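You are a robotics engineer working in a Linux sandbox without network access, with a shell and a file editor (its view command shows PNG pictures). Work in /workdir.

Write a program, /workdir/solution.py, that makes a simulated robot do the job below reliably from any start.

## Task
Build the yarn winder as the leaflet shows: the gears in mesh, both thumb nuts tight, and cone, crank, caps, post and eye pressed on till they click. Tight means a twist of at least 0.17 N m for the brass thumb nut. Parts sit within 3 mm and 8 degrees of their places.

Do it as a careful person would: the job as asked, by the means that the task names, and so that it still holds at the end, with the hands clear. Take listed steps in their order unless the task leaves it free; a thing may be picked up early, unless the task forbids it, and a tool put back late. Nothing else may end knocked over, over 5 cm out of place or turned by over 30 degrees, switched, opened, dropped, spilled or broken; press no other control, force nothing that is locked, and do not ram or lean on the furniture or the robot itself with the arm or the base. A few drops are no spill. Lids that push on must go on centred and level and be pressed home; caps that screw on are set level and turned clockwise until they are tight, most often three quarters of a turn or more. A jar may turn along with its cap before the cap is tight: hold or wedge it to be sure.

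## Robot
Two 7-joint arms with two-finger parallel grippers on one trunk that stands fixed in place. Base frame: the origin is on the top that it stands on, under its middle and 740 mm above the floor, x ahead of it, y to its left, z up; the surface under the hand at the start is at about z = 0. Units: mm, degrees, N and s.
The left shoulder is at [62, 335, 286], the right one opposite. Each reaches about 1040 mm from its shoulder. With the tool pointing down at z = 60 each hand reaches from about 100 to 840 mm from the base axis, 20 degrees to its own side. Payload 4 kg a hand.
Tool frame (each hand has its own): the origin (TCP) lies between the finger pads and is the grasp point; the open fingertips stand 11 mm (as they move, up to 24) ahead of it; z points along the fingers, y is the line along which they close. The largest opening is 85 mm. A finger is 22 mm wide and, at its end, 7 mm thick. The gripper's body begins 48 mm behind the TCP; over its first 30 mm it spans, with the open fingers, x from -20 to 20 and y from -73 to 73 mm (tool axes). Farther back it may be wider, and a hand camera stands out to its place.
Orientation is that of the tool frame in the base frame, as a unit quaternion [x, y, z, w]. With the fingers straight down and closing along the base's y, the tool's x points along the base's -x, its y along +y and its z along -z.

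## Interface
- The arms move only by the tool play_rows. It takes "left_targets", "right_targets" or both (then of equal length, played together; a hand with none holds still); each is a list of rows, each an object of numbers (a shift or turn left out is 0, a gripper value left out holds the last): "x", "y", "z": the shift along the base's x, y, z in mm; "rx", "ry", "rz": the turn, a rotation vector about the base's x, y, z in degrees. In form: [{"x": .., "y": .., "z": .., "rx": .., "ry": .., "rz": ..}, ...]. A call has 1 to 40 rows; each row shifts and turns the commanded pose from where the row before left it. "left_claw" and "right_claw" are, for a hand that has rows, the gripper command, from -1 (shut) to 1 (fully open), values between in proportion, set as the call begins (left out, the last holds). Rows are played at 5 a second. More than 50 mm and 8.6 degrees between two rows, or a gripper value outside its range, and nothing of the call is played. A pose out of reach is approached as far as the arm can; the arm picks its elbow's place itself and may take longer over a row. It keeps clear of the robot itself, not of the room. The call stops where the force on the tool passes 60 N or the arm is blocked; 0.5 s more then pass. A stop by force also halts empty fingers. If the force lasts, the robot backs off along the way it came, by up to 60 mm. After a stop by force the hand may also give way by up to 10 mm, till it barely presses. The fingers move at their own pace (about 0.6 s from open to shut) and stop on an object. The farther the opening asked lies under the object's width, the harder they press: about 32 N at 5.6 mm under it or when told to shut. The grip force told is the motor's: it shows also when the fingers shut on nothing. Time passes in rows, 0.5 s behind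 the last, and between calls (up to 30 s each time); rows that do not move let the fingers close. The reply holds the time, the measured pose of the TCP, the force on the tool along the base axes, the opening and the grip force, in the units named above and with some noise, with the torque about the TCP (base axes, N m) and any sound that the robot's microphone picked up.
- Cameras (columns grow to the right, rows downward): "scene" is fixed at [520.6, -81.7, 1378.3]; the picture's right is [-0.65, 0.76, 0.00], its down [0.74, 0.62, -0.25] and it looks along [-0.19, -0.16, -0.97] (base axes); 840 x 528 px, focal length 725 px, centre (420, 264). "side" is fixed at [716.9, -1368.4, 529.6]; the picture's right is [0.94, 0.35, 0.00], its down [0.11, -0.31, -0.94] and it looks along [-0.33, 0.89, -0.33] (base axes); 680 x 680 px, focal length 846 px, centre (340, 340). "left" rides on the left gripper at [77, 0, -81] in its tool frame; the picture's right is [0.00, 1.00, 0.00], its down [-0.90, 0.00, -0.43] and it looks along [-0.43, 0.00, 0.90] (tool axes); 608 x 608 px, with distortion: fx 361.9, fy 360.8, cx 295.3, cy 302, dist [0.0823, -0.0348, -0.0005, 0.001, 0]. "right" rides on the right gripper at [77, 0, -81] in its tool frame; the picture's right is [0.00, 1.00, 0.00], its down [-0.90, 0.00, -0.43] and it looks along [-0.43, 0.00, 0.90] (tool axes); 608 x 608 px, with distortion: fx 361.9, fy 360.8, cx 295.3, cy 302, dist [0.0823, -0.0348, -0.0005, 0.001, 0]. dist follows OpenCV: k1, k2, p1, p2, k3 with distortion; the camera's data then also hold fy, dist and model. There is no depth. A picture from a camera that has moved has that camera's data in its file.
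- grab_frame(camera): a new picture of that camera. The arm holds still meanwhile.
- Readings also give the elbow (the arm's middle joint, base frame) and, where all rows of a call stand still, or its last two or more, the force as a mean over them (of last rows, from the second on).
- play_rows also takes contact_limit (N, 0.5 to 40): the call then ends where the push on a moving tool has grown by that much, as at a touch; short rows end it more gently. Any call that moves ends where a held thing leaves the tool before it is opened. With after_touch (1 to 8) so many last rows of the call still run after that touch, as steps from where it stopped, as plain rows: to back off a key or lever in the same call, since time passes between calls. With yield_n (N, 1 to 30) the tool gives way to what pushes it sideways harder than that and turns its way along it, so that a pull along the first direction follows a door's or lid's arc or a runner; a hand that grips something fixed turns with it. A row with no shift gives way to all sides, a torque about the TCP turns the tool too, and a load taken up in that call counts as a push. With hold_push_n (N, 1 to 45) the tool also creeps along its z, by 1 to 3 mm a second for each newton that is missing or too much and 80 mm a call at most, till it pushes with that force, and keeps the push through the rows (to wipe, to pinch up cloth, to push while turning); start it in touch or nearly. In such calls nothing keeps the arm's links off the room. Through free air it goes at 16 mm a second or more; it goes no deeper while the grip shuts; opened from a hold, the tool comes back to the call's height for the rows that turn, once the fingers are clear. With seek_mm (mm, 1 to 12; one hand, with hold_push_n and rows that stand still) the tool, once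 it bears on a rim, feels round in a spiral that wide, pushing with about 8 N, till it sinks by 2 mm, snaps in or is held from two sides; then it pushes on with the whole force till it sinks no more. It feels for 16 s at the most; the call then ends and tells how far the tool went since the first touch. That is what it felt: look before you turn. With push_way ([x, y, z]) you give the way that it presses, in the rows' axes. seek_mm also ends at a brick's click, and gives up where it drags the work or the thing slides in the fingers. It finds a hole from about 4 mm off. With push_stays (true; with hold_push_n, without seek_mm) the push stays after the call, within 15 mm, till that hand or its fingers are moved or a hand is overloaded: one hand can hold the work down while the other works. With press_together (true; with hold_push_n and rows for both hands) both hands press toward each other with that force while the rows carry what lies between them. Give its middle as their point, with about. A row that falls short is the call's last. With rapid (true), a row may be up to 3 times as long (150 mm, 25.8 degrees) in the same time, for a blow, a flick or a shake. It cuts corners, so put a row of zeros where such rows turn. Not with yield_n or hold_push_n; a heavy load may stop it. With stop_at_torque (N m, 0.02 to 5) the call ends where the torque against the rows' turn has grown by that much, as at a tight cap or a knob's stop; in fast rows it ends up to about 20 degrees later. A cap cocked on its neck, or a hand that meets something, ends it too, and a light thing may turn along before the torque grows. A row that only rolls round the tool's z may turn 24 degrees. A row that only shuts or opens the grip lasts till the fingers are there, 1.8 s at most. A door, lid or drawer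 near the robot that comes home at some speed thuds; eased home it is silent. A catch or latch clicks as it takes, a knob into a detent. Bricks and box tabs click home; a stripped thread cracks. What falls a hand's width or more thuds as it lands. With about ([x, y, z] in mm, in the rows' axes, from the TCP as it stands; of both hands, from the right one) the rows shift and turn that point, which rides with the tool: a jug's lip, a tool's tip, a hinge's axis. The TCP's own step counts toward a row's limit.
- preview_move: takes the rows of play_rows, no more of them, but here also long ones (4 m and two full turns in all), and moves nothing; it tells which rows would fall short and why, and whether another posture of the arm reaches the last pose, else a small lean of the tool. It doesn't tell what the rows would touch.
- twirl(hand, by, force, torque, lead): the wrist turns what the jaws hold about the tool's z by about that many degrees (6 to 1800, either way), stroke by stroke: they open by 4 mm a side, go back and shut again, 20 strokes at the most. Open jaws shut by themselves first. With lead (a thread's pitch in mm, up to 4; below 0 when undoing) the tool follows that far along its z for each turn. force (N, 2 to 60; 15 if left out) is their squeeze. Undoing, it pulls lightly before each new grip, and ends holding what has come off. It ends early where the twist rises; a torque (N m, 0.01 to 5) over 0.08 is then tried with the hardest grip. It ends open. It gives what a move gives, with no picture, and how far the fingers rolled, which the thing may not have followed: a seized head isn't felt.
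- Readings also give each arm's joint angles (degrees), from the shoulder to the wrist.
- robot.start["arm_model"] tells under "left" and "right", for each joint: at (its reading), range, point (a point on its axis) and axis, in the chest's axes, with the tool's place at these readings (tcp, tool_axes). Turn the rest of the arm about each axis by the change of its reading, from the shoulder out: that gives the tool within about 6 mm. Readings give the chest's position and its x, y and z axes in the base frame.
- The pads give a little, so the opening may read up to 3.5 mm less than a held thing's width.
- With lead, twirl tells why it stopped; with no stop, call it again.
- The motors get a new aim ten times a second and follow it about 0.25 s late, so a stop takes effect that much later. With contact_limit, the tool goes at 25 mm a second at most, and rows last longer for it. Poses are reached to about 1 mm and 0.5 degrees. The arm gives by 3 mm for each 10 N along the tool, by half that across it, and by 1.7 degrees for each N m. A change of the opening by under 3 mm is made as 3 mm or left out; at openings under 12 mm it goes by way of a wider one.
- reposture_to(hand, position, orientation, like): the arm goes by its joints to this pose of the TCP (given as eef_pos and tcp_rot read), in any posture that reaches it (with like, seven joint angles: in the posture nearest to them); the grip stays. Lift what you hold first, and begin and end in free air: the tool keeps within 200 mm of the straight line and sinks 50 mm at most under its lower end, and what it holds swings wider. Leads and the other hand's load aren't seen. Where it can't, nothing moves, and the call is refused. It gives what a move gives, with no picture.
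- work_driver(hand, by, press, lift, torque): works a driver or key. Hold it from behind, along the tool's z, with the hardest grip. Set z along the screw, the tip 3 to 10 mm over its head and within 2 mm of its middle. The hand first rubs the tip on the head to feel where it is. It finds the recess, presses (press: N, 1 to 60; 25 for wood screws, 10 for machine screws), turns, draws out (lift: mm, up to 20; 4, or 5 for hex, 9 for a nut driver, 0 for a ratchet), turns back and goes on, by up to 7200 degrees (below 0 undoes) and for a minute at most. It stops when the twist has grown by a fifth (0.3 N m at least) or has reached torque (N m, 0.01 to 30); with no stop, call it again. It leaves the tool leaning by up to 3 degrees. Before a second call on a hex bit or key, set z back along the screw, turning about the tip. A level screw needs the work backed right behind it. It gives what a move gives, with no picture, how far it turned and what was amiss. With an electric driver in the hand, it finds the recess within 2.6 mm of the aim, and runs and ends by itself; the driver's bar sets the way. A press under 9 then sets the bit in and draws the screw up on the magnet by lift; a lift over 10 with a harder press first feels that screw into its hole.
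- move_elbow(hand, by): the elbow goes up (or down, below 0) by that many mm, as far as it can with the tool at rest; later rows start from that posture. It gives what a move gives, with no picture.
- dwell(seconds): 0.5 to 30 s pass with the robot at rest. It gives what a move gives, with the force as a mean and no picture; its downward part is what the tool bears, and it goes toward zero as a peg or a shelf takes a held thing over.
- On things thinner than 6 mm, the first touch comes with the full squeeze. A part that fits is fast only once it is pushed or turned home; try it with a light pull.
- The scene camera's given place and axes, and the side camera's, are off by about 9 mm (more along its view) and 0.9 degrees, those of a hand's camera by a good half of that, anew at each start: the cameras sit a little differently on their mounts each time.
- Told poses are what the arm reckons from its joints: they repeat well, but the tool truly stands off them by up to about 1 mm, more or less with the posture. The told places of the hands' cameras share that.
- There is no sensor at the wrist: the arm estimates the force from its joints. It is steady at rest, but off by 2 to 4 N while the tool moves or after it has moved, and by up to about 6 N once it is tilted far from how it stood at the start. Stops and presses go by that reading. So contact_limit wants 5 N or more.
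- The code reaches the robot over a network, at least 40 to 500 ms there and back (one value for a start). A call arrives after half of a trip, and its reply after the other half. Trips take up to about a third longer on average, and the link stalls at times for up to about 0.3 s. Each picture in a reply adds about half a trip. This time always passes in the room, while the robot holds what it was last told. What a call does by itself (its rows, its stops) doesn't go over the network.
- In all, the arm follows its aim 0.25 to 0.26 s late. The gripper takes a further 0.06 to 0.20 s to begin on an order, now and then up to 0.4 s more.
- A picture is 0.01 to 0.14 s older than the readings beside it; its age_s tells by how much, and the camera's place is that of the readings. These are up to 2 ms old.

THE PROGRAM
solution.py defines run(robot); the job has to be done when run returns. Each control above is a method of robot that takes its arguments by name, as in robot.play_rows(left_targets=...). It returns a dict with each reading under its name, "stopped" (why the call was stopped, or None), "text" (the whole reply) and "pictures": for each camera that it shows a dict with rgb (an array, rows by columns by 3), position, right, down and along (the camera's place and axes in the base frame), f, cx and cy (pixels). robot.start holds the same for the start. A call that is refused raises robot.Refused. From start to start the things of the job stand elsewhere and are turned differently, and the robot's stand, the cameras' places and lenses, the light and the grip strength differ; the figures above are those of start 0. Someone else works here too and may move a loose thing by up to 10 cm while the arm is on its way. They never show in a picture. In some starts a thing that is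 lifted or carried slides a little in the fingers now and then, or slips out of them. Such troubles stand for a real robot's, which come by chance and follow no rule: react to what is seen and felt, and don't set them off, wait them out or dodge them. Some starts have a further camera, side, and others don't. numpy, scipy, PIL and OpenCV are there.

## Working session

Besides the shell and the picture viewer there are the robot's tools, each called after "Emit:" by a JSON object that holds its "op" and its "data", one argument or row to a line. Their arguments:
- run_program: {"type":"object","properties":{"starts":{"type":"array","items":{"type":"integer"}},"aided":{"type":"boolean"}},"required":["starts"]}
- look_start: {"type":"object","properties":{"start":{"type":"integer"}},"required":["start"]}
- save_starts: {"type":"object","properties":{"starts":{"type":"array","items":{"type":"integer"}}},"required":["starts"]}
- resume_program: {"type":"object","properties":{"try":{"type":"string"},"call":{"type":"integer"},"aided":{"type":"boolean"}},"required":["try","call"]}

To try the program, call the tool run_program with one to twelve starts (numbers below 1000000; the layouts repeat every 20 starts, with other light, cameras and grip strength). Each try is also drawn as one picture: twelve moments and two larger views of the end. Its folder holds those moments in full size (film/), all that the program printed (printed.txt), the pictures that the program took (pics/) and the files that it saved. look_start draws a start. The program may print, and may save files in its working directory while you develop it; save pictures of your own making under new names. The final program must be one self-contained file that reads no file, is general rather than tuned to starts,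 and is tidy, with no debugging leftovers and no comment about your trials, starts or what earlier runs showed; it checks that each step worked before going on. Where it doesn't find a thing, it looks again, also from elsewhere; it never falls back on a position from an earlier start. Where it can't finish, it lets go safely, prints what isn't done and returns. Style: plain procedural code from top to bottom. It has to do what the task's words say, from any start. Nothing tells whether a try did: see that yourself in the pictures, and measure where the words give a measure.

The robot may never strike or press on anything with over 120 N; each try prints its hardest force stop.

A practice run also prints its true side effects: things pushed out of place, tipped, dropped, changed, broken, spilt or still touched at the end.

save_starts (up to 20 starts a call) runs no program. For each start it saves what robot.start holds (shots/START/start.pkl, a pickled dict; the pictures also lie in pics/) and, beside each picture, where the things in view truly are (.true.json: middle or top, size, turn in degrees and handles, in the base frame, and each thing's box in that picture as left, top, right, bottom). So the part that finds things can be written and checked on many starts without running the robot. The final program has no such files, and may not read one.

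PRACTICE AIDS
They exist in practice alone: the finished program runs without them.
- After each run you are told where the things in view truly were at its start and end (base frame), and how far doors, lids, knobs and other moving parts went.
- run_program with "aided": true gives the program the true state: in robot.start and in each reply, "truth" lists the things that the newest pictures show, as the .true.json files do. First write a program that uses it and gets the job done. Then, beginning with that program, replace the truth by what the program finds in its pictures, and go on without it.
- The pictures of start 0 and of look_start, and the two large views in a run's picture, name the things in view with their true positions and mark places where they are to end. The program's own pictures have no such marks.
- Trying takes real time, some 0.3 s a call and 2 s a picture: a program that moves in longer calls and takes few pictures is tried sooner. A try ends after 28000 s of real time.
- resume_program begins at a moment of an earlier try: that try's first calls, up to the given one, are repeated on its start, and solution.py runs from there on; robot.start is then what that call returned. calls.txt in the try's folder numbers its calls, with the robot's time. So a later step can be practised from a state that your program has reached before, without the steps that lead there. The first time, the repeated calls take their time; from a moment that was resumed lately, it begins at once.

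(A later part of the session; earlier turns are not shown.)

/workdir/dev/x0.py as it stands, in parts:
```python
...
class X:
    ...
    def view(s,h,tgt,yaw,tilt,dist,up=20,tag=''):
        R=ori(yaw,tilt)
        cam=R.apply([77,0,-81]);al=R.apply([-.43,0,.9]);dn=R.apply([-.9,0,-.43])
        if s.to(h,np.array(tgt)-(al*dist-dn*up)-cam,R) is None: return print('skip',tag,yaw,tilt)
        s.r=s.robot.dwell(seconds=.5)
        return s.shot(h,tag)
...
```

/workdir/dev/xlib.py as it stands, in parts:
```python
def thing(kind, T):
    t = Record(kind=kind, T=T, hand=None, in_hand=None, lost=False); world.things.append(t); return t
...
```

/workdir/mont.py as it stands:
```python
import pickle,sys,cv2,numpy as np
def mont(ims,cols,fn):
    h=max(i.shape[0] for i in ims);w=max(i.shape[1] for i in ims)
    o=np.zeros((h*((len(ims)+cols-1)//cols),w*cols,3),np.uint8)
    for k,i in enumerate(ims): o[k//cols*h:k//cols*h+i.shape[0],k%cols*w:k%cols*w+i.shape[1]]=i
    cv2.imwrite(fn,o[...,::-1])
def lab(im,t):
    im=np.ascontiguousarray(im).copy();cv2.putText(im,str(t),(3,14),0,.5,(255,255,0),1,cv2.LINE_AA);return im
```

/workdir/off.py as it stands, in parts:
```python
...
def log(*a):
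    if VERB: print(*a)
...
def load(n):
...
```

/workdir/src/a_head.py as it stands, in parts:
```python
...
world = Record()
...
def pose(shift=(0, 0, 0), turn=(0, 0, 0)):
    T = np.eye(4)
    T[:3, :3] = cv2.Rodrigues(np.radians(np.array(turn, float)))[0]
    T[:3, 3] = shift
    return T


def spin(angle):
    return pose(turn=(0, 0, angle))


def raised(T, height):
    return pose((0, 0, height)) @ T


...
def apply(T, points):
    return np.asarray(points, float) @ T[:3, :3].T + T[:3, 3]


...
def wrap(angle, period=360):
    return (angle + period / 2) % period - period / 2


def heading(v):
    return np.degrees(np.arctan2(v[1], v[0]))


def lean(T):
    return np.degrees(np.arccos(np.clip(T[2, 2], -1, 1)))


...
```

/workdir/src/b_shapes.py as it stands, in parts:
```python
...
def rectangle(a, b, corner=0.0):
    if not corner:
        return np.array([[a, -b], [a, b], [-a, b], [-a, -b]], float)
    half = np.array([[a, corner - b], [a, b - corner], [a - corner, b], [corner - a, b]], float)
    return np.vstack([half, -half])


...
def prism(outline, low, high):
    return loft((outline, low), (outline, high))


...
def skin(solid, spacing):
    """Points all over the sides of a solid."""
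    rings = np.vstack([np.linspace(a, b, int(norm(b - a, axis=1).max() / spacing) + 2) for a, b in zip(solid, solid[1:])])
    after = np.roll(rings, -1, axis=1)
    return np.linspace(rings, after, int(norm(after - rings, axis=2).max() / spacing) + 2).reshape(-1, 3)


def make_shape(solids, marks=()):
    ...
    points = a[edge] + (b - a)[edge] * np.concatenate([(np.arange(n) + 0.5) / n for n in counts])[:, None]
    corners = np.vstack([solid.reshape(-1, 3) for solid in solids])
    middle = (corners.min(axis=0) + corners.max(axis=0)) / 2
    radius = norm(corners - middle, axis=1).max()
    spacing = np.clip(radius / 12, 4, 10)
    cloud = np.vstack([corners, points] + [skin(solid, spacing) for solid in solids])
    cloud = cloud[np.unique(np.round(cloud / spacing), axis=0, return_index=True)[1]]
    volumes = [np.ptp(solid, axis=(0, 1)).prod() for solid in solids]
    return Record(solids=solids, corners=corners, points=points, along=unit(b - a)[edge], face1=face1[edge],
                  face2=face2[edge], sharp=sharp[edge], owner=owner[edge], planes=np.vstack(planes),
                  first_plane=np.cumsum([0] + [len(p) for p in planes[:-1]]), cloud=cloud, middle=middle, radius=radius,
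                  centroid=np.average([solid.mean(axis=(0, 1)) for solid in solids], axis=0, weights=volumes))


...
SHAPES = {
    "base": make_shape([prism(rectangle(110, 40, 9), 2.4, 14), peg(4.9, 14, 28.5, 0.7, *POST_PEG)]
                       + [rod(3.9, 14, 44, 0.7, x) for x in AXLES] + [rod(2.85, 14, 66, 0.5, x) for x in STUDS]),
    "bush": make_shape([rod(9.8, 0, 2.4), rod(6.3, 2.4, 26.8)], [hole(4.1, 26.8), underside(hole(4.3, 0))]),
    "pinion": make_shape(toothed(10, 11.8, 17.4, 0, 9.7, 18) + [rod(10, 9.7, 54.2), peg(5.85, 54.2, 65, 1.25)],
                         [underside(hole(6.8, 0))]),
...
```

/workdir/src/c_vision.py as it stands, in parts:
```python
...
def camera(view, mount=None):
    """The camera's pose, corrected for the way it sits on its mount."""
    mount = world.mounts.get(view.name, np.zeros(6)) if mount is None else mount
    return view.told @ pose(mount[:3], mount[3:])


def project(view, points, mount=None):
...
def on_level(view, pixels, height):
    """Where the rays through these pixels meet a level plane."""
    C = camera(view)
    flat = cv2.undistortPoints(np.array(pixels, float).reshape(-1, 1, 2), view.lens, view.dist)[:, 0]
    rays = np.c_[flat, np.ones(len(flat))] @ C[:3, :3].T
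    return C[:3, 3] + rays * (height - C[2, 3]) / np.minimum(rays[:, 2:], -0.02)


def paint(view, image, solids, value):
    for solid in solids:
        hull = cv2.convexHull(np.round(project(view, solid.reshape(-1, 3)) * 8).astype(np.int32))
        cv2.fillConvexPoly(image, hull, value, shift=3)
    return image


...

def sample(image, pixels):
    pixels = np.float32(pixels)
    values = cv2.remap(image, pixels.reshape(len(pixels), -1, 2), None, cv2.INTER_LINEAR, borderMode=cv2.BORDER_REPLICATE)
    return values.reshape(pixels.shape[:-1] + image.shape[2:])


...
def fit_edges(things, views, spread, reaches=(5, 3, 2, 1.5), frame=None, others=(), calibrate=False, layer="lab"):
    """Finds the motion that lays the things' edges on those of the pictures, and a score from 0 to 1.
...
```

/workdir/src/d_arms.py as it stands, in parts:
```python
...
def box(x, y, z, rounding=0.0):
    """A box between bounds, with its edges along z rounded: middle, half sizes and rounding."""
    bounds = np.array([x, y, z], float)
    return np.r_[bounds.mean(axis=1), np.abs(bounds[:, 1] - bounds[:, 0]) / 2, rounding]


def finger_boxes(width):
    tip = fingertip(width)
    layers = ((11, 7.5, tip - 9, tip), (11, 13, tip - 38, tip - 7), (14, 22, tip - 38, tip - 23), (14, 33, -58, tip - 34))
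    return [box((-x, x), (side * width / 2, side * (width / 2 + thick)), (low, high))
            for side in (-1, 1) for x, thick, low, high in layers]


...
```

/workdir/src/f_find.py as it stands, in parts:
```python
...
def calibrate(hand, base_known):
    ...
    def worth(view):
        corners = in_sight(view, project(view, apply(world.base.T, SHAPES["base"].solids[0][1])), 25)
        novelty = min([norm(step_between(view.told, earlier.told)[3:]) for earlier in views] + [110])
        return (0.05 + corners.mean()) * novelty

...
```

View /workdir/v/a.png

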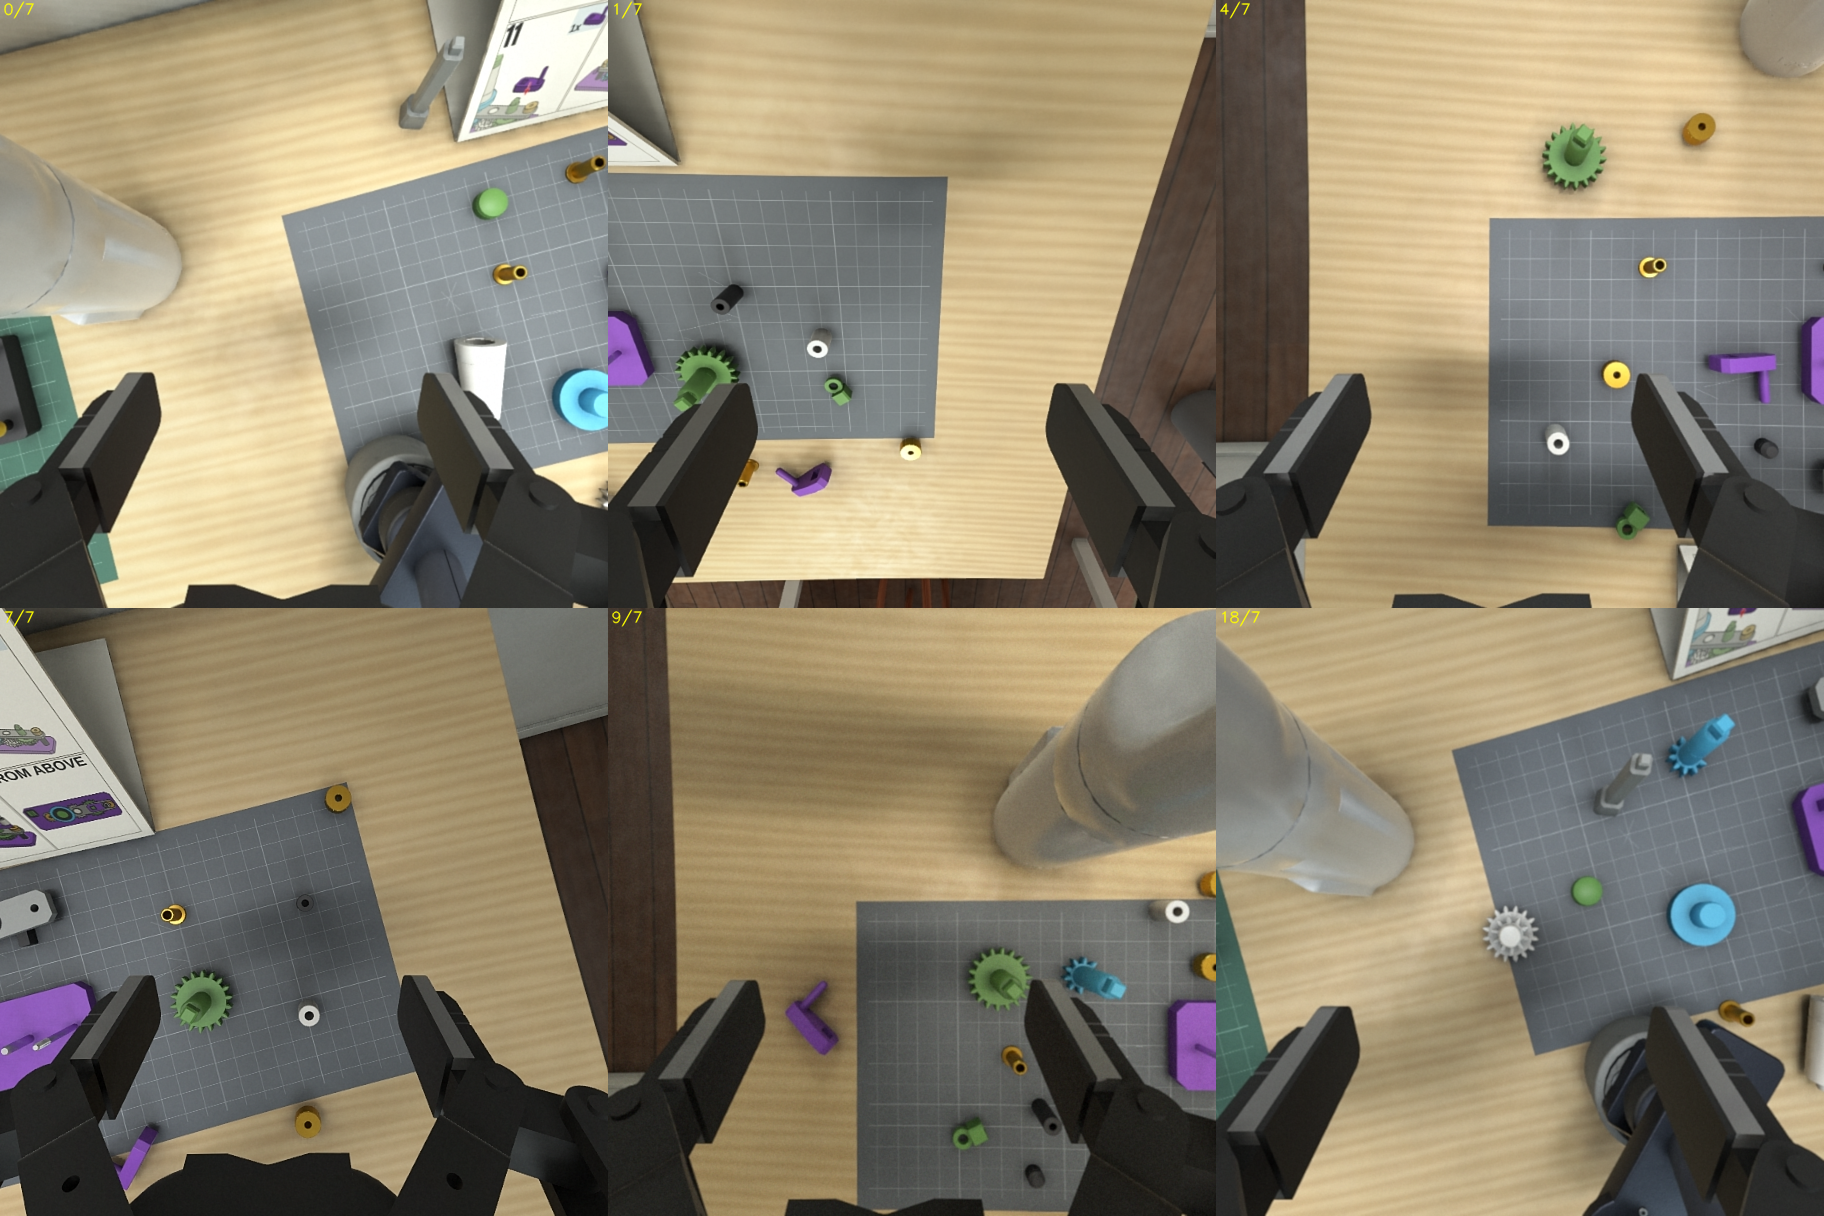

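```bash
cd /workdir && cat > t18.py <<'EOF'
from off import *
ims=[]
for n,i in ((0,7),(1,7),(7,7),(9,7),(18,7),(2,1),(4,6),(17,6)):
    views,truth=load(n); v=views[i]
    f=np.log(cv2.medianBlur(v.rgb,5).astype(np.float32)+8); f=cv2.GaussianBlur(f,(0,0),1)
    w=f[...,0]-f[...,2]; g=f[...,1]-(f[...,0]+f[...,2])/2
    m=apply(world.room,prism(rectangle(400,150),0,.1)); mask=paint(v,np.zeros_like(v.clear),[m],1)*v.clear>0
    w0=np.median(w[mask]); print(n,w0,np.median(g[mask]))
    im=cv2.applyColorMap(np.uint8(np.clip((w-w0+.1)*600,0,255)),cv2.COLORMAP_TURBO)[...,::-1]
    ims.append(cv2.resize(lab(im,f'{n}/{i}'),(456,456)))
mont(ims,4,'v/a.png')
EOF
python3 t18.py
```

```text
0 -0.06754017 0.016559124
1 -0.051745415 0.021115065
7 -0.072444916 0.008784294
9 0.018577814 0.024959326
18 -0.106610775 0.0070180893
2 -0.116193295 -0.008746147
4 0.0072140694 0.0005853176
17 -0.065978765 -0.024156809
```

View /workdir/v/a.png

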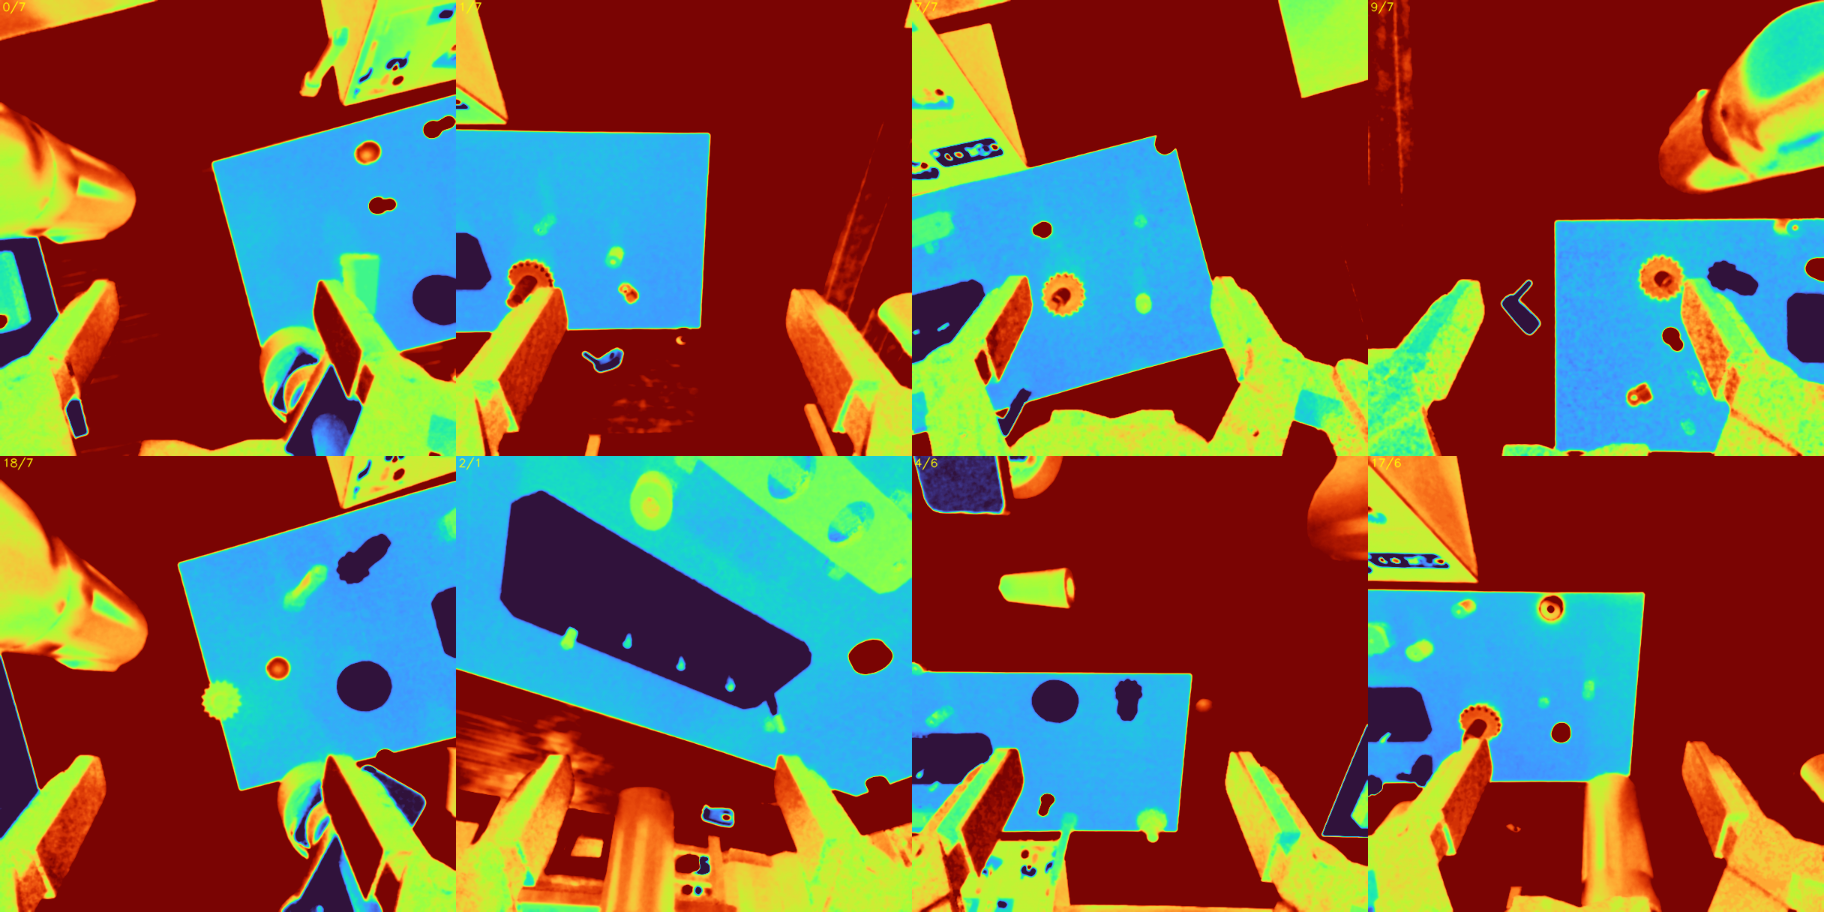

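```bash
cd /workdir && cat > src/f_parts.py <<'EOF'
# ---------------------------------------------------------------- finding the parts

COLOURS = {"bush": "brass", "nut": "brass", "pinion": "blue", "platter": "blue", "drive gear": "green",
           "green cap": "green", "eye": "green", "crank": "purple", "spacer": "black", "end cap": "black",
           "double gear": "white", "cone": "white", "grip": "white", "bridge": "grey", "post": "grey"}
LOOKS_ALIKE_AFTER = {"pinion": 180, "double gear": 180, "drive gear": 180, "bridge": 360, "crank": 360, "post": 90, "eye": 180}
TABLE = np.stack(np.meshgrid(np.arange(-575, 576, 25), np.arange(-425, 326, 25), [6]), axis=-1)[:, :, 0]


def lying(kind, roll=0, tilt=90):
    """The pose in which a part comes to rest when it is tipped so that its side at heading roll rises."""
    shape, T = SHAPES[kind], pose(turn=(0, -tilt, 0)) @ spin(-roll)
    for _ in range(3):
        hull = cv2.convexHull(np.float32(apply(T, shape.corners)[:, [0, 2]]))[:, 0]
        after = np.roll(hull, -1, axis=0)
        weight_at = apply(T, shape.centroid)[0]
        under = (hull[:, 0] <= weight_at) != (after[:, 0] <= weight_at)
        run = (after - hull)[under][np.argmin((hull + after)[under, 1])]
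        T = pose(turn=(0, wrap(heading(run), 180), 0)) @ T
    return raised(T, -apply(T, shape.corners)[:, 2].min())


def attitudes(kind):
    """The ways in which a part may rest on the table."""
    if kind == "bridge":
        return [np.eye(4), pose((0, 0, 12))]
    result = [np.eye(4)] + [lying(kind, roll) for roll in {"crank": (97.4, -97.4), "eye": (0, 90)}.get(kind, (0,))]
    return result + [lying(kind, 0, 180)] * (kind in ("bush", "nut", "double gear", "platter", "green cap", "crank", "end cap"))


def is_round(kind, T):
    return kind not in LOOKS_ALIKE_AFTER and abs(T[2, 2]) > 0.97


def silhouette(view, kind, T):
    return paint(view, np.zeros_like(view.clear), [apply(T, solid) for solid in SHAPES[kind].solids], 1)


def differs_from_ground(tone, sure, possible, tolerance):
    """Which pixels are unlike the mat, or the wood, around them."""
    if sure.sum() < 400:
        return np.ones_like(sure)
    usual = ground = np.median(tone[sure], axis=0)
    for slack in (2.2, 1.2, 1):
        alike = possible & (norm((tone - ground) / tolerance, axis=2) < slack)
        sums = cv2.resize(np.dstack([tone * alike[..., None], np.float32(alike)]), None, fx=1 / 8, fy=1 / 8, interpolation=cv2.INTER_AREA)
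        sums = cv2.resize(cv2.GaussianBlur(sums, (0, 0), 3.5), tone.shape[1::-1])
        ground = (sums[..., :3] + 0.003 * usual) / (sums[..., 3:] + 0.003)
    return ~possible | (norm((tone - ground) / tolerance, axis=2) > 1)


def sort_pixels(view):
    """Notes where a view shows open table, and what stands out from it there, by colour."""
    smooth = cv2.GaussianBlur(np.float32(cv2.medianBlur(view.rgb, 5)), (0, 0), 0.7)
    tone = np.log(smooth + 8) @ np.float32([[1 / 3, 1, -0.5], [1 / 3, 0, 1], [1 / 3, -1, -0.5]])
    coarse = np.stack(np.meshgrid(*[np.arange(3.5, size, 8) for size in view.size]), axis=-1)
    x, y, _ = cv2.split(cv2.resize(apply(inv(world.room), on_level(view, coarse, 0)).reshape(*coarse.shape[:2], 3), view.size))
    covered = sum(silhouette(view, thing.kind, thing.T) for thing in world.things if not is_loose(thing))
    view.open = (view.clear > 0) & (cv2.dilate(covered, np.ones((7, 7))) == 0) & (np.abs(x) < 600) & (y > -450) & (y < 350)
    off_mat = np.maximum(np.abs(x) - 400, np.abs(y) - 150)
    odd = view.open & differs_from_ground(tone, view.open & (off_mat < -25), view.open & (off_mat < 40), (0.25, 0.05, 0.05))
    odd &= differs_from_ground(tone, view.open & (off_mat > 25), view.open & (off_mat > -40), (0.3, 0.15, 0.07))
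    _, warm, green = cv2.split(tone)
    tint = np.select([green < -0.15, warm < -0.35, green - warm / 2 > 0.12, (warm > 0.6) | (green > 0.12)], [1, 2, 3, 4], 0)
    masks = [cv2.morphologyEx(np.uint8(odd & (tint == i)), cv2.MORPH_OPEN, np.ones((3, 3))) for i in range(5)]
    view.masks = dict(zip(("grey", "purple", "blue", "green", "brass"), masks))
    view.masks["white"] = view.masks["black"] = view.masks["grey"]


def is_loose(thing):
    return thing.kind in COLOURS and not thing.hand and all(thing is not built for built in world.built.values())
EOF
cat > t19.py <<'EOF'
from off import *
ims=[]
sel=eval(sys.argv[1])
for n,i in sel:
    views,truth=load(n); v=views[i]; t=time.time(); sort_pixels(v); print(time.time()-t)
    im=v.rgb//2; im[~v.open]//=3
    for k,c in dict(grey=(255,255,255),purple=(200,0,255),blue=(0,150,255),green=(0,255,0),brass=(255,200,0)).items(): im[v.masks[k]>0]=c
    ims.append(cv2.resize(lab(im,f'{n}/{i}'),(456,456)))
mont(ims,4,'v/a.png')
EOF
python3 t19.py "((0,7),(1,7),(7,7),(9,7),(18,7),(2,1),(4,6),(17,6),(4,7),(5,7),(6,8),(8,7))"; python3 -c "
from off import *
for k in COLOURS: print(k,[(round(lean(T)),round(T[2,3],1)) for T in attitudes(k)])"
```

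```text
1.0287048816680908
0.2815432548522949
0.33649563789367676
0.2683377265930176
0.34311842918395996
0.26455235481262207
0.3360483646392822
0.3181922435760498
0.28165626525878906
0.25869297981262207
0.2605466842651367
0.27291274070739746
bush [(0, np.float64(0.0)), (98, np.float64(10.1)), (180, np.float64(26.8))]
nut [(0, np.float64(0.0)), (90, np.float64(12.5)), (180, np.float64(14.0))]
pinion [(0, np.float64(0.0)), (99, np.float64(18.0))]
platter [(0, np.float64(0.0)), (90, np.float64(28.0)), (180, np.float64(26.8))]
drive gear [(0, np.float64(0.0)), (119, np.float64(35.8))]
green cap [(0, np.float64(0.0)), (90, np.float64(13.4)), (180, np.float64(14.0))]
eye [(0, np.float64(0.0)), (90, np.float64(7.0)), (86, np.float64(7.0))]
crank [(0, np.float64(0.0)), (90, np.float64(13.2)), (90, np.float64(13.2)), (144, np.float64(18.1))]
spacer [(0, np.float64(0.0)), (90, np.float64(7.9))]
end cap [(0, np.float64(0.0)), (90, np.float64(8.0)), (180, np.float64(12.7))]
double gear [(0, np.float64(0.0)), (123, np.float64(27.4)), (180, np.float64(37.0))]
cone [(0, np.float64(0.0)), (96, np.float64(20.9))]
grip [(0, np.float64(0.0)), (90, np.float64(9.9))]
bridge [(0, np.float64(0.0)), (0, np.float64(12.0))]
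post [(0, np.float64(0.0)), (92, np.float64(10.8))]
```

View /workdir/v/a.png

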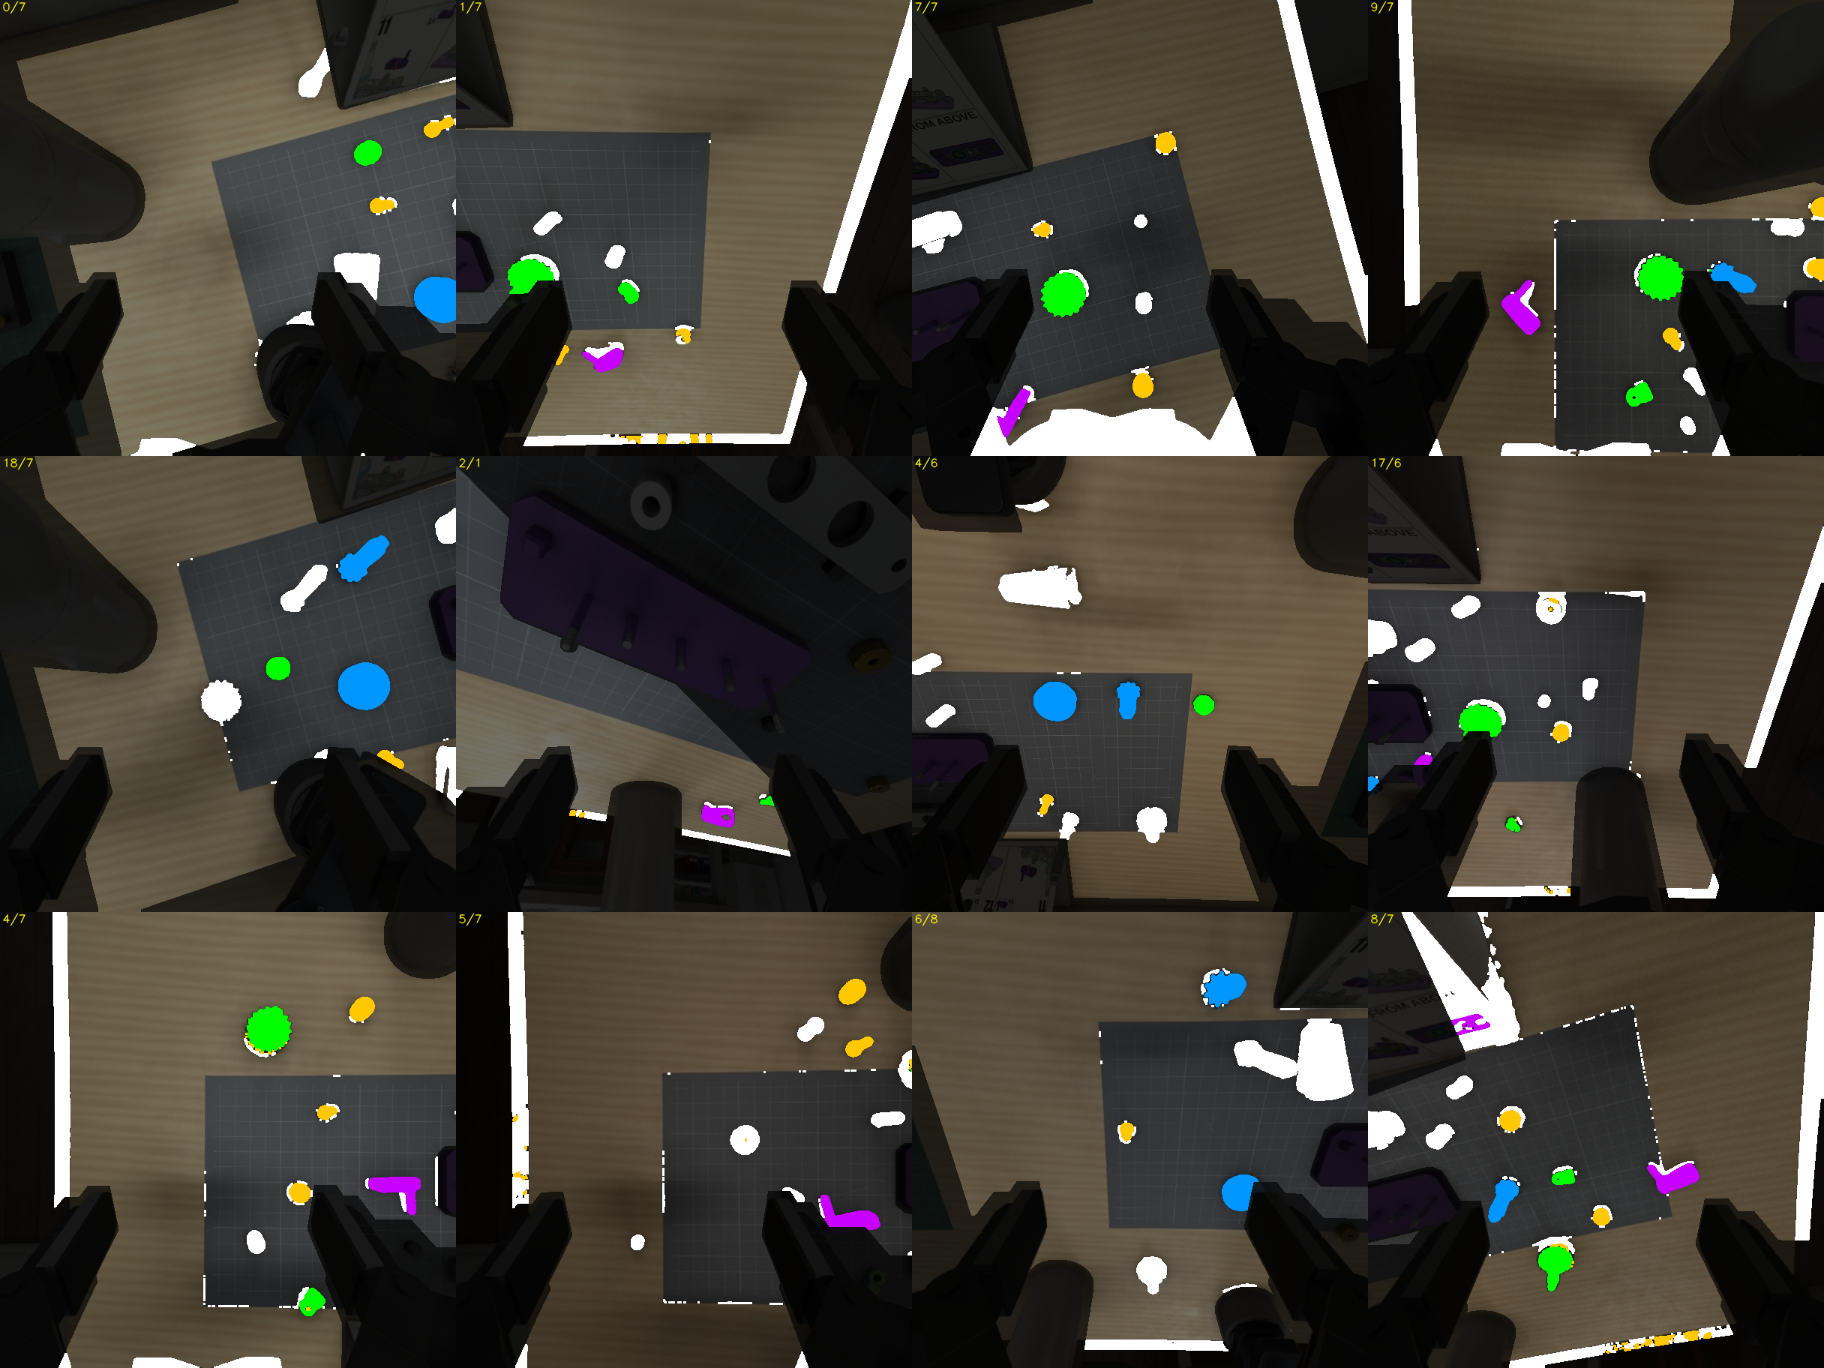

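```bash
cd /workdir && python3 - <<'EOF'
s=open('src/c_vision.py').read()
a=s.index('def paint('); b=s.index('def sample(')
s=s[:a]+'''def paint(view, image, solids, value, corner=0):
    """Draws convex clouds of points into an image that begins at a corner pixel of the view."""
    points, C = np.vstack(solids), camera(view)
    pixels = np.round((project(view, points) - corner) * 8).astype(np.int32)
    ahead, ends = (points - C[:3, 3]) @ C[:3, 2] > 5, np.cumsum([len(solid) for solid in solids])[:-1]
    for outline, kept in zip(np.split(pixels, ends), np.split(ahead, ends)):
        if kept.sum() > 2:
            cv2.fillConvexPoly(image, cv2.convexHull(outline[kept]), value, shift=3)
    return image


def mask_fingers(view):
    signs = np.array(list(itertools.product((-1, 1), repeat=3)))
    boxes = finger_boxes(view.opening) + [box((-22, 22), (-80, 80), (-90, -55))]
    solids = [apply(view.tool, each[:3] + signs * each[3:6]) for each in boxes]
    view.clear = cv2.erode(paint(view, np.ones_like(view.clear), solids, 0), np.ones((5, 5)))


'''+s[b:]
open('src/c_vision.py','w').write(s)
s=open('src/b_shapes.py').read()
s=s.replace("""    return Record(solids=solids, corners=corners,""","""    hulls = [skin(solid, 15) if radius > 150 else solid.reshape(-1, 3) for solid in solids]
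    return Record(hulls=hulls, corners=corners,""")
open('src/b_shapes.py','w').write(s)
s=open('src/f_find.py').read()
s=s.replace('SHAPES["base"].solids[0][1]','SHAPES["base"].hulls[0]')
open('src/f_find.py','w').write(s)
s=open('src/f_parts.py').read()
s=s.replace('''def silhouette(view, kind, T):
    return paint(view, np.zeros_like(view.clear), [apply(T, solid) for solid in SHAPES[kind].solids], 1)


''','')
s=s.replace('''    covered = sum(silhouette(view, thing.kind, thing.T) for thing in world.things if not is_loose(thing))
    view.open = (view.clear > 0) & (cv2.dilate(covered, np.ones((7, 7))) == 0) & (np.abs(x) < 600) & (y > -450) & (y < 350)
''','''    known = [apply(thing.T, hull) for thing in world.things if not is_loose(thing) for hull in SHAPES[thing.kind].hulls]
    clear = cv2.erode(paint(view, view.clear.copy(), known, 0), np.ones((7, 7)))
    view.open = (clear > 0) & (np.abs(x) < 585) & (y > -430) & (y < 350)
''')
a=s.index('    _, warm, green'); b=s.index('def is_loose')
s=s[:a]+'''    light, warm, green = cv2.split(tone)
    tint = np.select([green < -0.15, warm < -0.35, green - warm / 2 > 0.12, (warm > 0.6) | (green > 0.12)], [1, 2, 3, 4], 0)
    plain = tint == 0
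    masks = {"purple": tint == 1, "blue": tint == 2, "green": tint == 3, "brass": (tint == 4) | plain & (light > 5.35),
             "white": plain & (light > 4.3), "grey": plain, "black": plain & (light < 4.85)}
    view.masks = {name: cv2.morphologyEx(np.uint8(odd & mask), cv2.MORPH_OPEN, np.ones((3, 3))) for name, mask in masks.items()}


'''+s[b:]
s+='''

def match_outline(view, kind, T, reach):
    """Slides a part's outline over the pixels of its colour. Returns the best fit, the share in sight and the pose."""
    shape = SHAPES[kind]
    pixels = project(view, apply(T, shape.corners))
    corner = np.floor(pixels.min(axis=0)) - 8
    size = (pixels.max(axis=0) + 9 - corner).astype(int)
    if size.max() > 700 or np.any(corner > view.size) or np.any(corner + size < 0):
        return 0, 0, T
    inside = paint(view, np.zeros(size[::-1], np.float32), [apply(T, hull) for hull in shape.hulls], 1, corner)
    ring = cv2.dilate(inside, np.ones((13, 13))) - cv2.dilate(inside, np.ones((4, 4)))
    cut = np.c_[np.eye(2), reach - corner]
    coloured, free = (np.float32(cv2.warpAffine(np.uint8(image), cut, size + 2 * reach))
                      for image in (view.masks[COLOURS[kind]], view.open))
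    fill, room, spill, rim = (cv2.matchTemplate(image, zone, cv2.TM_CCORR) for zone in (inside, ring) for image in (coloured, free))
    fit, share = fill / (room + 5) - spill / (rim + 5), np.clip(room / (inside.sum() + 1), 0, 1)
    row, column = np.unravel_index(np.argmax(fit * np.sqrt(share)), fit.shape)
    middle = apply(T, shape.middle)
    moved = on_level(view, project(view, middle) + (column - reach, row - reach), middle[2])[0]
    return fit[row, column], share[row, column], pose(moved - middle) @ T


def settle(kind, T, views, reaches=(4, 2, 1.5)):
    """Fits a part that rests on the table to the edges in the views. Returns its pose and the score."""
    spread = (3, 3, 0.3, 0, 0, 0 if is_round(kind, T) else 8)
    fixed = [thing for thing in world.things if not is_loose(thing)]
    frame = pose(apply(T, SHAPES[kind].middle))
    motion, score = fit_edges([Record(kind=kind, T=T)], views, spread, reaches, frame, fixed)
    return motion @ T, score


def guesses(view, kind):
    """Yields the poses in which a part of this kind would explain a patch of its colour."""
    shape = SHAPES[kind]
    for (_, _, width, height, area), centre in list(zip(*cv2.connectedComponentsWithStats(view.masks[COLOURS[kind]])[2:]))[1:]:
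        scale = view.lens[0, 0] / norm(on_level(view, centre, 10)[0] - camera(view)[:3, 3])
        extents = np.sort(np.ptp(shape.corners, axis=0)) * scale
        if scale < 0.55 or not 0.25 * extents[0] * extents[1] < area < 12 * extents[1] * extents[2]:
            continue
        for attitude in attitudes(kind):
            middle = apply(attitude, shape.middle)
            period = 1 if lean(attitude) % 180 < 1 and kind not in ("bridge", "crank", "eye") else 360
            turned = [pose(on_level(view, centre, middle[2])[0]) @ spin(yaw) @ pose(-middle) @ attitude for yaw in range(0, period, 15)]
            matches = [match_outline(view, kind, T, int(max(width, height) // 3 + 3)) for T in turned]
            fit, share, T = max(matches, key=lambda match: match[0] * np.sqrt(match[1]))
            if fit > 0.5 and share > 0.55:
                yield T


def rate(guess, view):
    """Adds what a view says for or against a guess, weighted by how well it shows that place."""
    fit, share, _ = match_outline(view, guess.kind, guess.T, 2)
    distance = norm(guess.T[:3, 3] - camera(view)[:3, 3])
    if share > 0.5 and distance < 650:
        weight = share ** 2 * min(330 / distance, 1.2) ** 2
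        guess.evidence.append((weight, max(fit, 0), settle(guess.kind, guess.T, [view], (2, 1.5))[1] if fit > 0.3 else 0))
'''
open('src/f_parts.py','w').write(s)
EOF
cat > t20.py <<'EOF'
from off import *
for n in eval(sys.argv[1]):
    views,truth=load(n); t0=time.time(); G=[]
    for v in views: sort_pixels(v)
    t1=time.time()
    for i,v in enumerate(views):
        for k in COLOURS:
            for T in guesses(v,k):
                T,s=settle(k,T,[v]); G.append(Record(kind=k,T=T,s=s,view=i,evidence=[]))
    t2=time.time()
    for g in G:
        if g.s>.2:
            for v in views: rate(g,v)
    print(n,len(G),sum(g.s>.2 for g in G),t1-t0,t2-t1,time.time()-t2)
    pickle.dump((G,truth),open(f'v/g{n}.pkl','wb'))
EOF
export OMP_NUM_THREADS=1 OPENBLAS_NUM_THREADS=1; (python3 t20.py "[0,2]" & python3 t20.py "[6,18]"; wait)
```

```text
Still running in the background as job /tmp/bash_jobs.1000/9ac8aa3589b1 (pid 4017).
```

```bash
cd /workdir && cat /tmp/bash_jobs.1000/9ac8aa3589b1/stdout; kill -- -$(cat /tmp/bash_jobs.1000/9ac8aa3589b1/pid); cat > t21.py <<'EOF'
from off import *
import cProfile,pstats
views,truth=load(18); v=views[7]; sort_pixels(v)
def f():
    for k in COLOURS:
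        t=time.time(); G=list(guesses(v,k)); t1=time.time(); r=[settle(k,T,[v]) for T in G]
        print(k,len(G),'%.2f %.2f'%(t1-t,time.time()-t1),[(round(lean(T)),round(s,2)) for T,s in r])
cProfile.run('f()','v/prof'); pstats.Stats('v/prof').sort_stats('cumtime').print_stats(14)
EOF
OMP_NUM_THREADS=1 timeout 200 python3 t21.py | cut -c1-170
```

```text
bush 5 0.86 0.09 [(0, np.float64(0.29)), (180, np.float64(0.42)), (0, np.float64(0.62)), (98, np.float64(0.42)), (180, np.float64(0.29))]
nut 2 0.70 0.04 [(90, np.float64(0.27)), (90, np.float64(0.56))]
pinion 3 1.26 0.10 [(0, np.float64(0.5)), (99, np.float64(0.19)), (0, np.float64(0.13))]
platter 5 1.31 0.12 [(0, np.float64(0.23)), (90, np.float64(0.21)), (0, np.float64(0.75)), (90, np.float64(0.2)), (180, np.float64(0.4))]
drive gear 0 0.00 0.00 []
green cap 3 0.42 0.05 [(0, np.float64(0.76)), (90, np.float64(0.22)), (180, np.float64(0.62))]
eye 3 1.14 0.07 [(0, np.float64(0.23)), (90, np.float64(0.32)), (86, np.float64(0.22))]
crank 0 0.00 0.00 []
spacer 4 2.58 0.11 [(90, np.float64(0.17)), (0, np.float64(0.18)), (90, np.float64(0.2)), (90, np.float64(0.27))]
end cap 9 1.55 0.18 [(0, np.float64(0.2)), (90, np.float64(0.23)), (180, np.float64(0.24)), (0, np.float64(0.16)), (90, np.float64(0.12)), (180, np.float64(0.14)), (0, np
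double gear 4 2.24 0.41 [(123, np.float64(0.11)), (0, np.float64(0.49)), (123, np.float64(0.26)), (180, np.float64(0.31))]
cone 3 2.49 0.11 [(0, np.float64(0.13)), (0, np.float64(0.44)), (96, np.float64(0.17))]
grip 3 2.40 0.06 [(0, np.float64(0.34)), (90, np.float64(0.25)), (90, np.float64(0.25))]
bridge 0 9.39 0.00 []
post 2 3.29 0.05 [(0, np.float64(0.26)), (92, np.float64(0.16))]
Fri Dec 25 21:54:49 2026    v/prof

         1038017 function calls in 31.034 seconds

   Ordered by: cumulative time
   List reduced from 192 to 14 due to restriction <14>

   ncalls  tottime  percall  cumtime  percall filename:lineno(function)
        1    0.000    0.000   31.034   31.034 {built-in method builtins.exec}
        1    0.000    0.000   31.034   31.034 <string>:1(<module>)
        1    0.001    0.001   31.034   31.034 /workdir/t21.py:4(f)
       61    0.055    0.001   29.640    0.486 sol:1070(guesses)
     1228    0.348    0.000   29.088    0.024 sol:1040(match_outline)
     6140    0.044    0.000   25.594    0.004 sol:1053(<genexpr>)
     4912   25.550    0.005   25.550    0.005 {matchTemplate}
     4731    0.426    0.000    1.607    0.000 sol:254(project)
       46    0.001    0.000    1.391    0.030 sol:1061(settle)
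       46    0.042    0.001    1.386    0.030 sol:360(fit_edges)
    15193    0.153    0.000    0.923    0.000 sol:26(pose)
      138    0.050    0.000    0.865    0.006 sol:322(visible_edges)
     1228    0.103    0.000    0.813    0.001 sol:273(paint)
     8825    0.105    0.000    0.761    0.000 sol:248(camera)
```

```bash
cd /workdir && python3 - <<'EOF'
s=open('src/f_parts.py').read()
a=s.index('def match_outline'); b=s.index('def settle')
s=s[:a]+'''def match_outline(view, kind, T, reach):
    """Slides a part's outline over the pixels of its colour. Returns the best fit, the share in sight and the pose."""
    shape = SHAPES[kind]
    pixels = project(view, apply(T, shape.corners))
    corner = np.floor(pixels.min(axis=0)).astype(int) - 8
    size = (pixels.max(axis=0) + 9 - corner).astype(int)
    if size.max() > 700 or np.any(corner > view.size) or np.any(corner + size < 0):
        return 0, 0, T
    inside = paint(view, np.zeros(size[::-1], np.uint8), [apply(T, hull) for hull in shape.hulls], 1, corner)
    ring = cv2.dilate(inside, np.ones((12, 12))) - cv2.dilate(inside, np.ones((4, 4)))
    shifts = np.linspace(-reach, reach, min(reach + 1, 13)).round().astype(int)
    shares = []
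    for zone in (inside, ring):
        rows, columns = np.unravel_index(np.resize(np.flatnonzero(zone), 1 + zone.sum())[::1 + zone.sum() // 150], zone.shape)
        at = (np.clip(rows + corner[1] + shifts[:, None, None], 0, view.size[1] - 1),
              np.clip(columns + corner[0] + shifts[:, None], 0, view.size[0] - 1))
        shares += [view.masks[COLOURS[kind]][at].mean(axis=2), view.open[at].mean(axis=2) + 0.01]
    fit, share = shares[0] / shares[1] - shares[2] / shares[3], shares[1]
    row, column = np.unravel_index(np.argmax(fit * np.sqrt(share)), fit.shape)
    middle = apply(T, shape.middle)
    moved = on_level(view, project(view, middle) + shifts[[column, row]], middle[2])[0]
    return fit[row, column], share[row, column], pose(moved - middle) @ T


'''+s[b:]
s=s.replace("clear = cv2.erode(paint(view, view.clear.copy(), known, 0), np.ones((7, 7)))","clear = cv2.erode(paint(view, view.clear.copy(), known, 0), np.ones((7, 7)), borderValue=0)")
s=s.replace("range(0, period, 15)","range(0, period, 20)")
open('src/f_parts.py','w').write(s)
EOF
OMP_NUM_THREADS=1 timeout 200 python3 t21.py | cut -c1-170 | sed 's/np.float64//g'
```

```text
bush 6 0.12 0.15 [(0, (0.29)), (98, (0.17)), (180, (0.43)), (0, (0.52)), (98, (0.33)), (180, (0.3))]
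nut 2 0.11 0.04 [(90, (0.22)), (90, (0.56))]
pinion 2 0.12 0.07 [(0, (0.5)), (99, (0.21))]
platter 6 0.11 0.13 [(0, (0.22)), (90, (0.22)), (180, (0.15)), (0, (0.75)), (90, (0.17)), (180, (0.37))]
drive gear 0 0.00 0.00 []
green cap 3 0.05 0.05 [(0, (0.76)), (90, (0.27)), (180, (0.62))]
eye 3 0.15 0.07 [(0, (0.14)), (90, (0.14)), (86, (0.33))]
crank 0 0.00 0.00 []
spacer 5 0.26 0.09 [(0, (0.16)), (90, (0.16)), (0, (0.19)), (90, (0.13)), (90, (0.14))]
end cap 10 0.33 0.17 [(0, (0.21)), (90, (0.18)), (180, (0.26)), (90, (0.14)), (0, (0.18)), (90, (0.11)), (180,
double gear 4 0.26 0.34 [(123, (0.1)), (0, (0.49)), (123, (0.26)), (180, (0.28))]
cone 4 0.25 0.09 [(0, (0.17)), (96, (0.1)), (0, (0.39)), (96, (0.19))]
grip 3 0.24 0.05 [(0, (0.33)), (90, (0.16)), (90, (0.18))]
bridge 0 0.47 0.00 []
post 2 0.27 0.05 [(0, (0.26)), (92, (0.13))]
Fri Dec 25 21:55:20 2026    v/prof

         984621 function calls in 4.016 seconds

   Ordered by: cumulative time
   List reduced from 198 to 14 due to restriction <14>

   ncalls  tottime  percall  cumtime  percall filename:lineno(function)
        1    0.000    0.000    4.016    4.016 {built-in method builtins.exec}
        1    0.000    0.000    4.016    4.016 <string>:1(<module>)
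        1    0.001    0.001    4.016    4.016 /workdir/t21.py:4(f)
       65    0.034    0.001    2.727    0.042 sol:1073(guesses)
      934    0.538    0.001    2.326    0.002 sol:1040(match_outline)
       50    0.001    0.000    1.287    0.026 sol:1064(settle)
       50    0.039    0.001    1.282    0.026 sol:360(fit_edges)
     3939    0.275    0.000    1.015    0.000 sol:254(project)
      150    0.046    0.000    0.798    0.005 sol:322(visible_edges)
    12447    0.104    0.000    0.658    0.000 sol:26(pose)
     7169    0.067    0.000    0.519    0.000 sol:248(camera)
      934    0.065    0.000    0.511    0.001 sol:273(paint)
      900    0.276    0.000    0.509    0.001 sol:303(hidden)
    12447    0.460    0.000    0.460    0.000 {Rodrigues}
```

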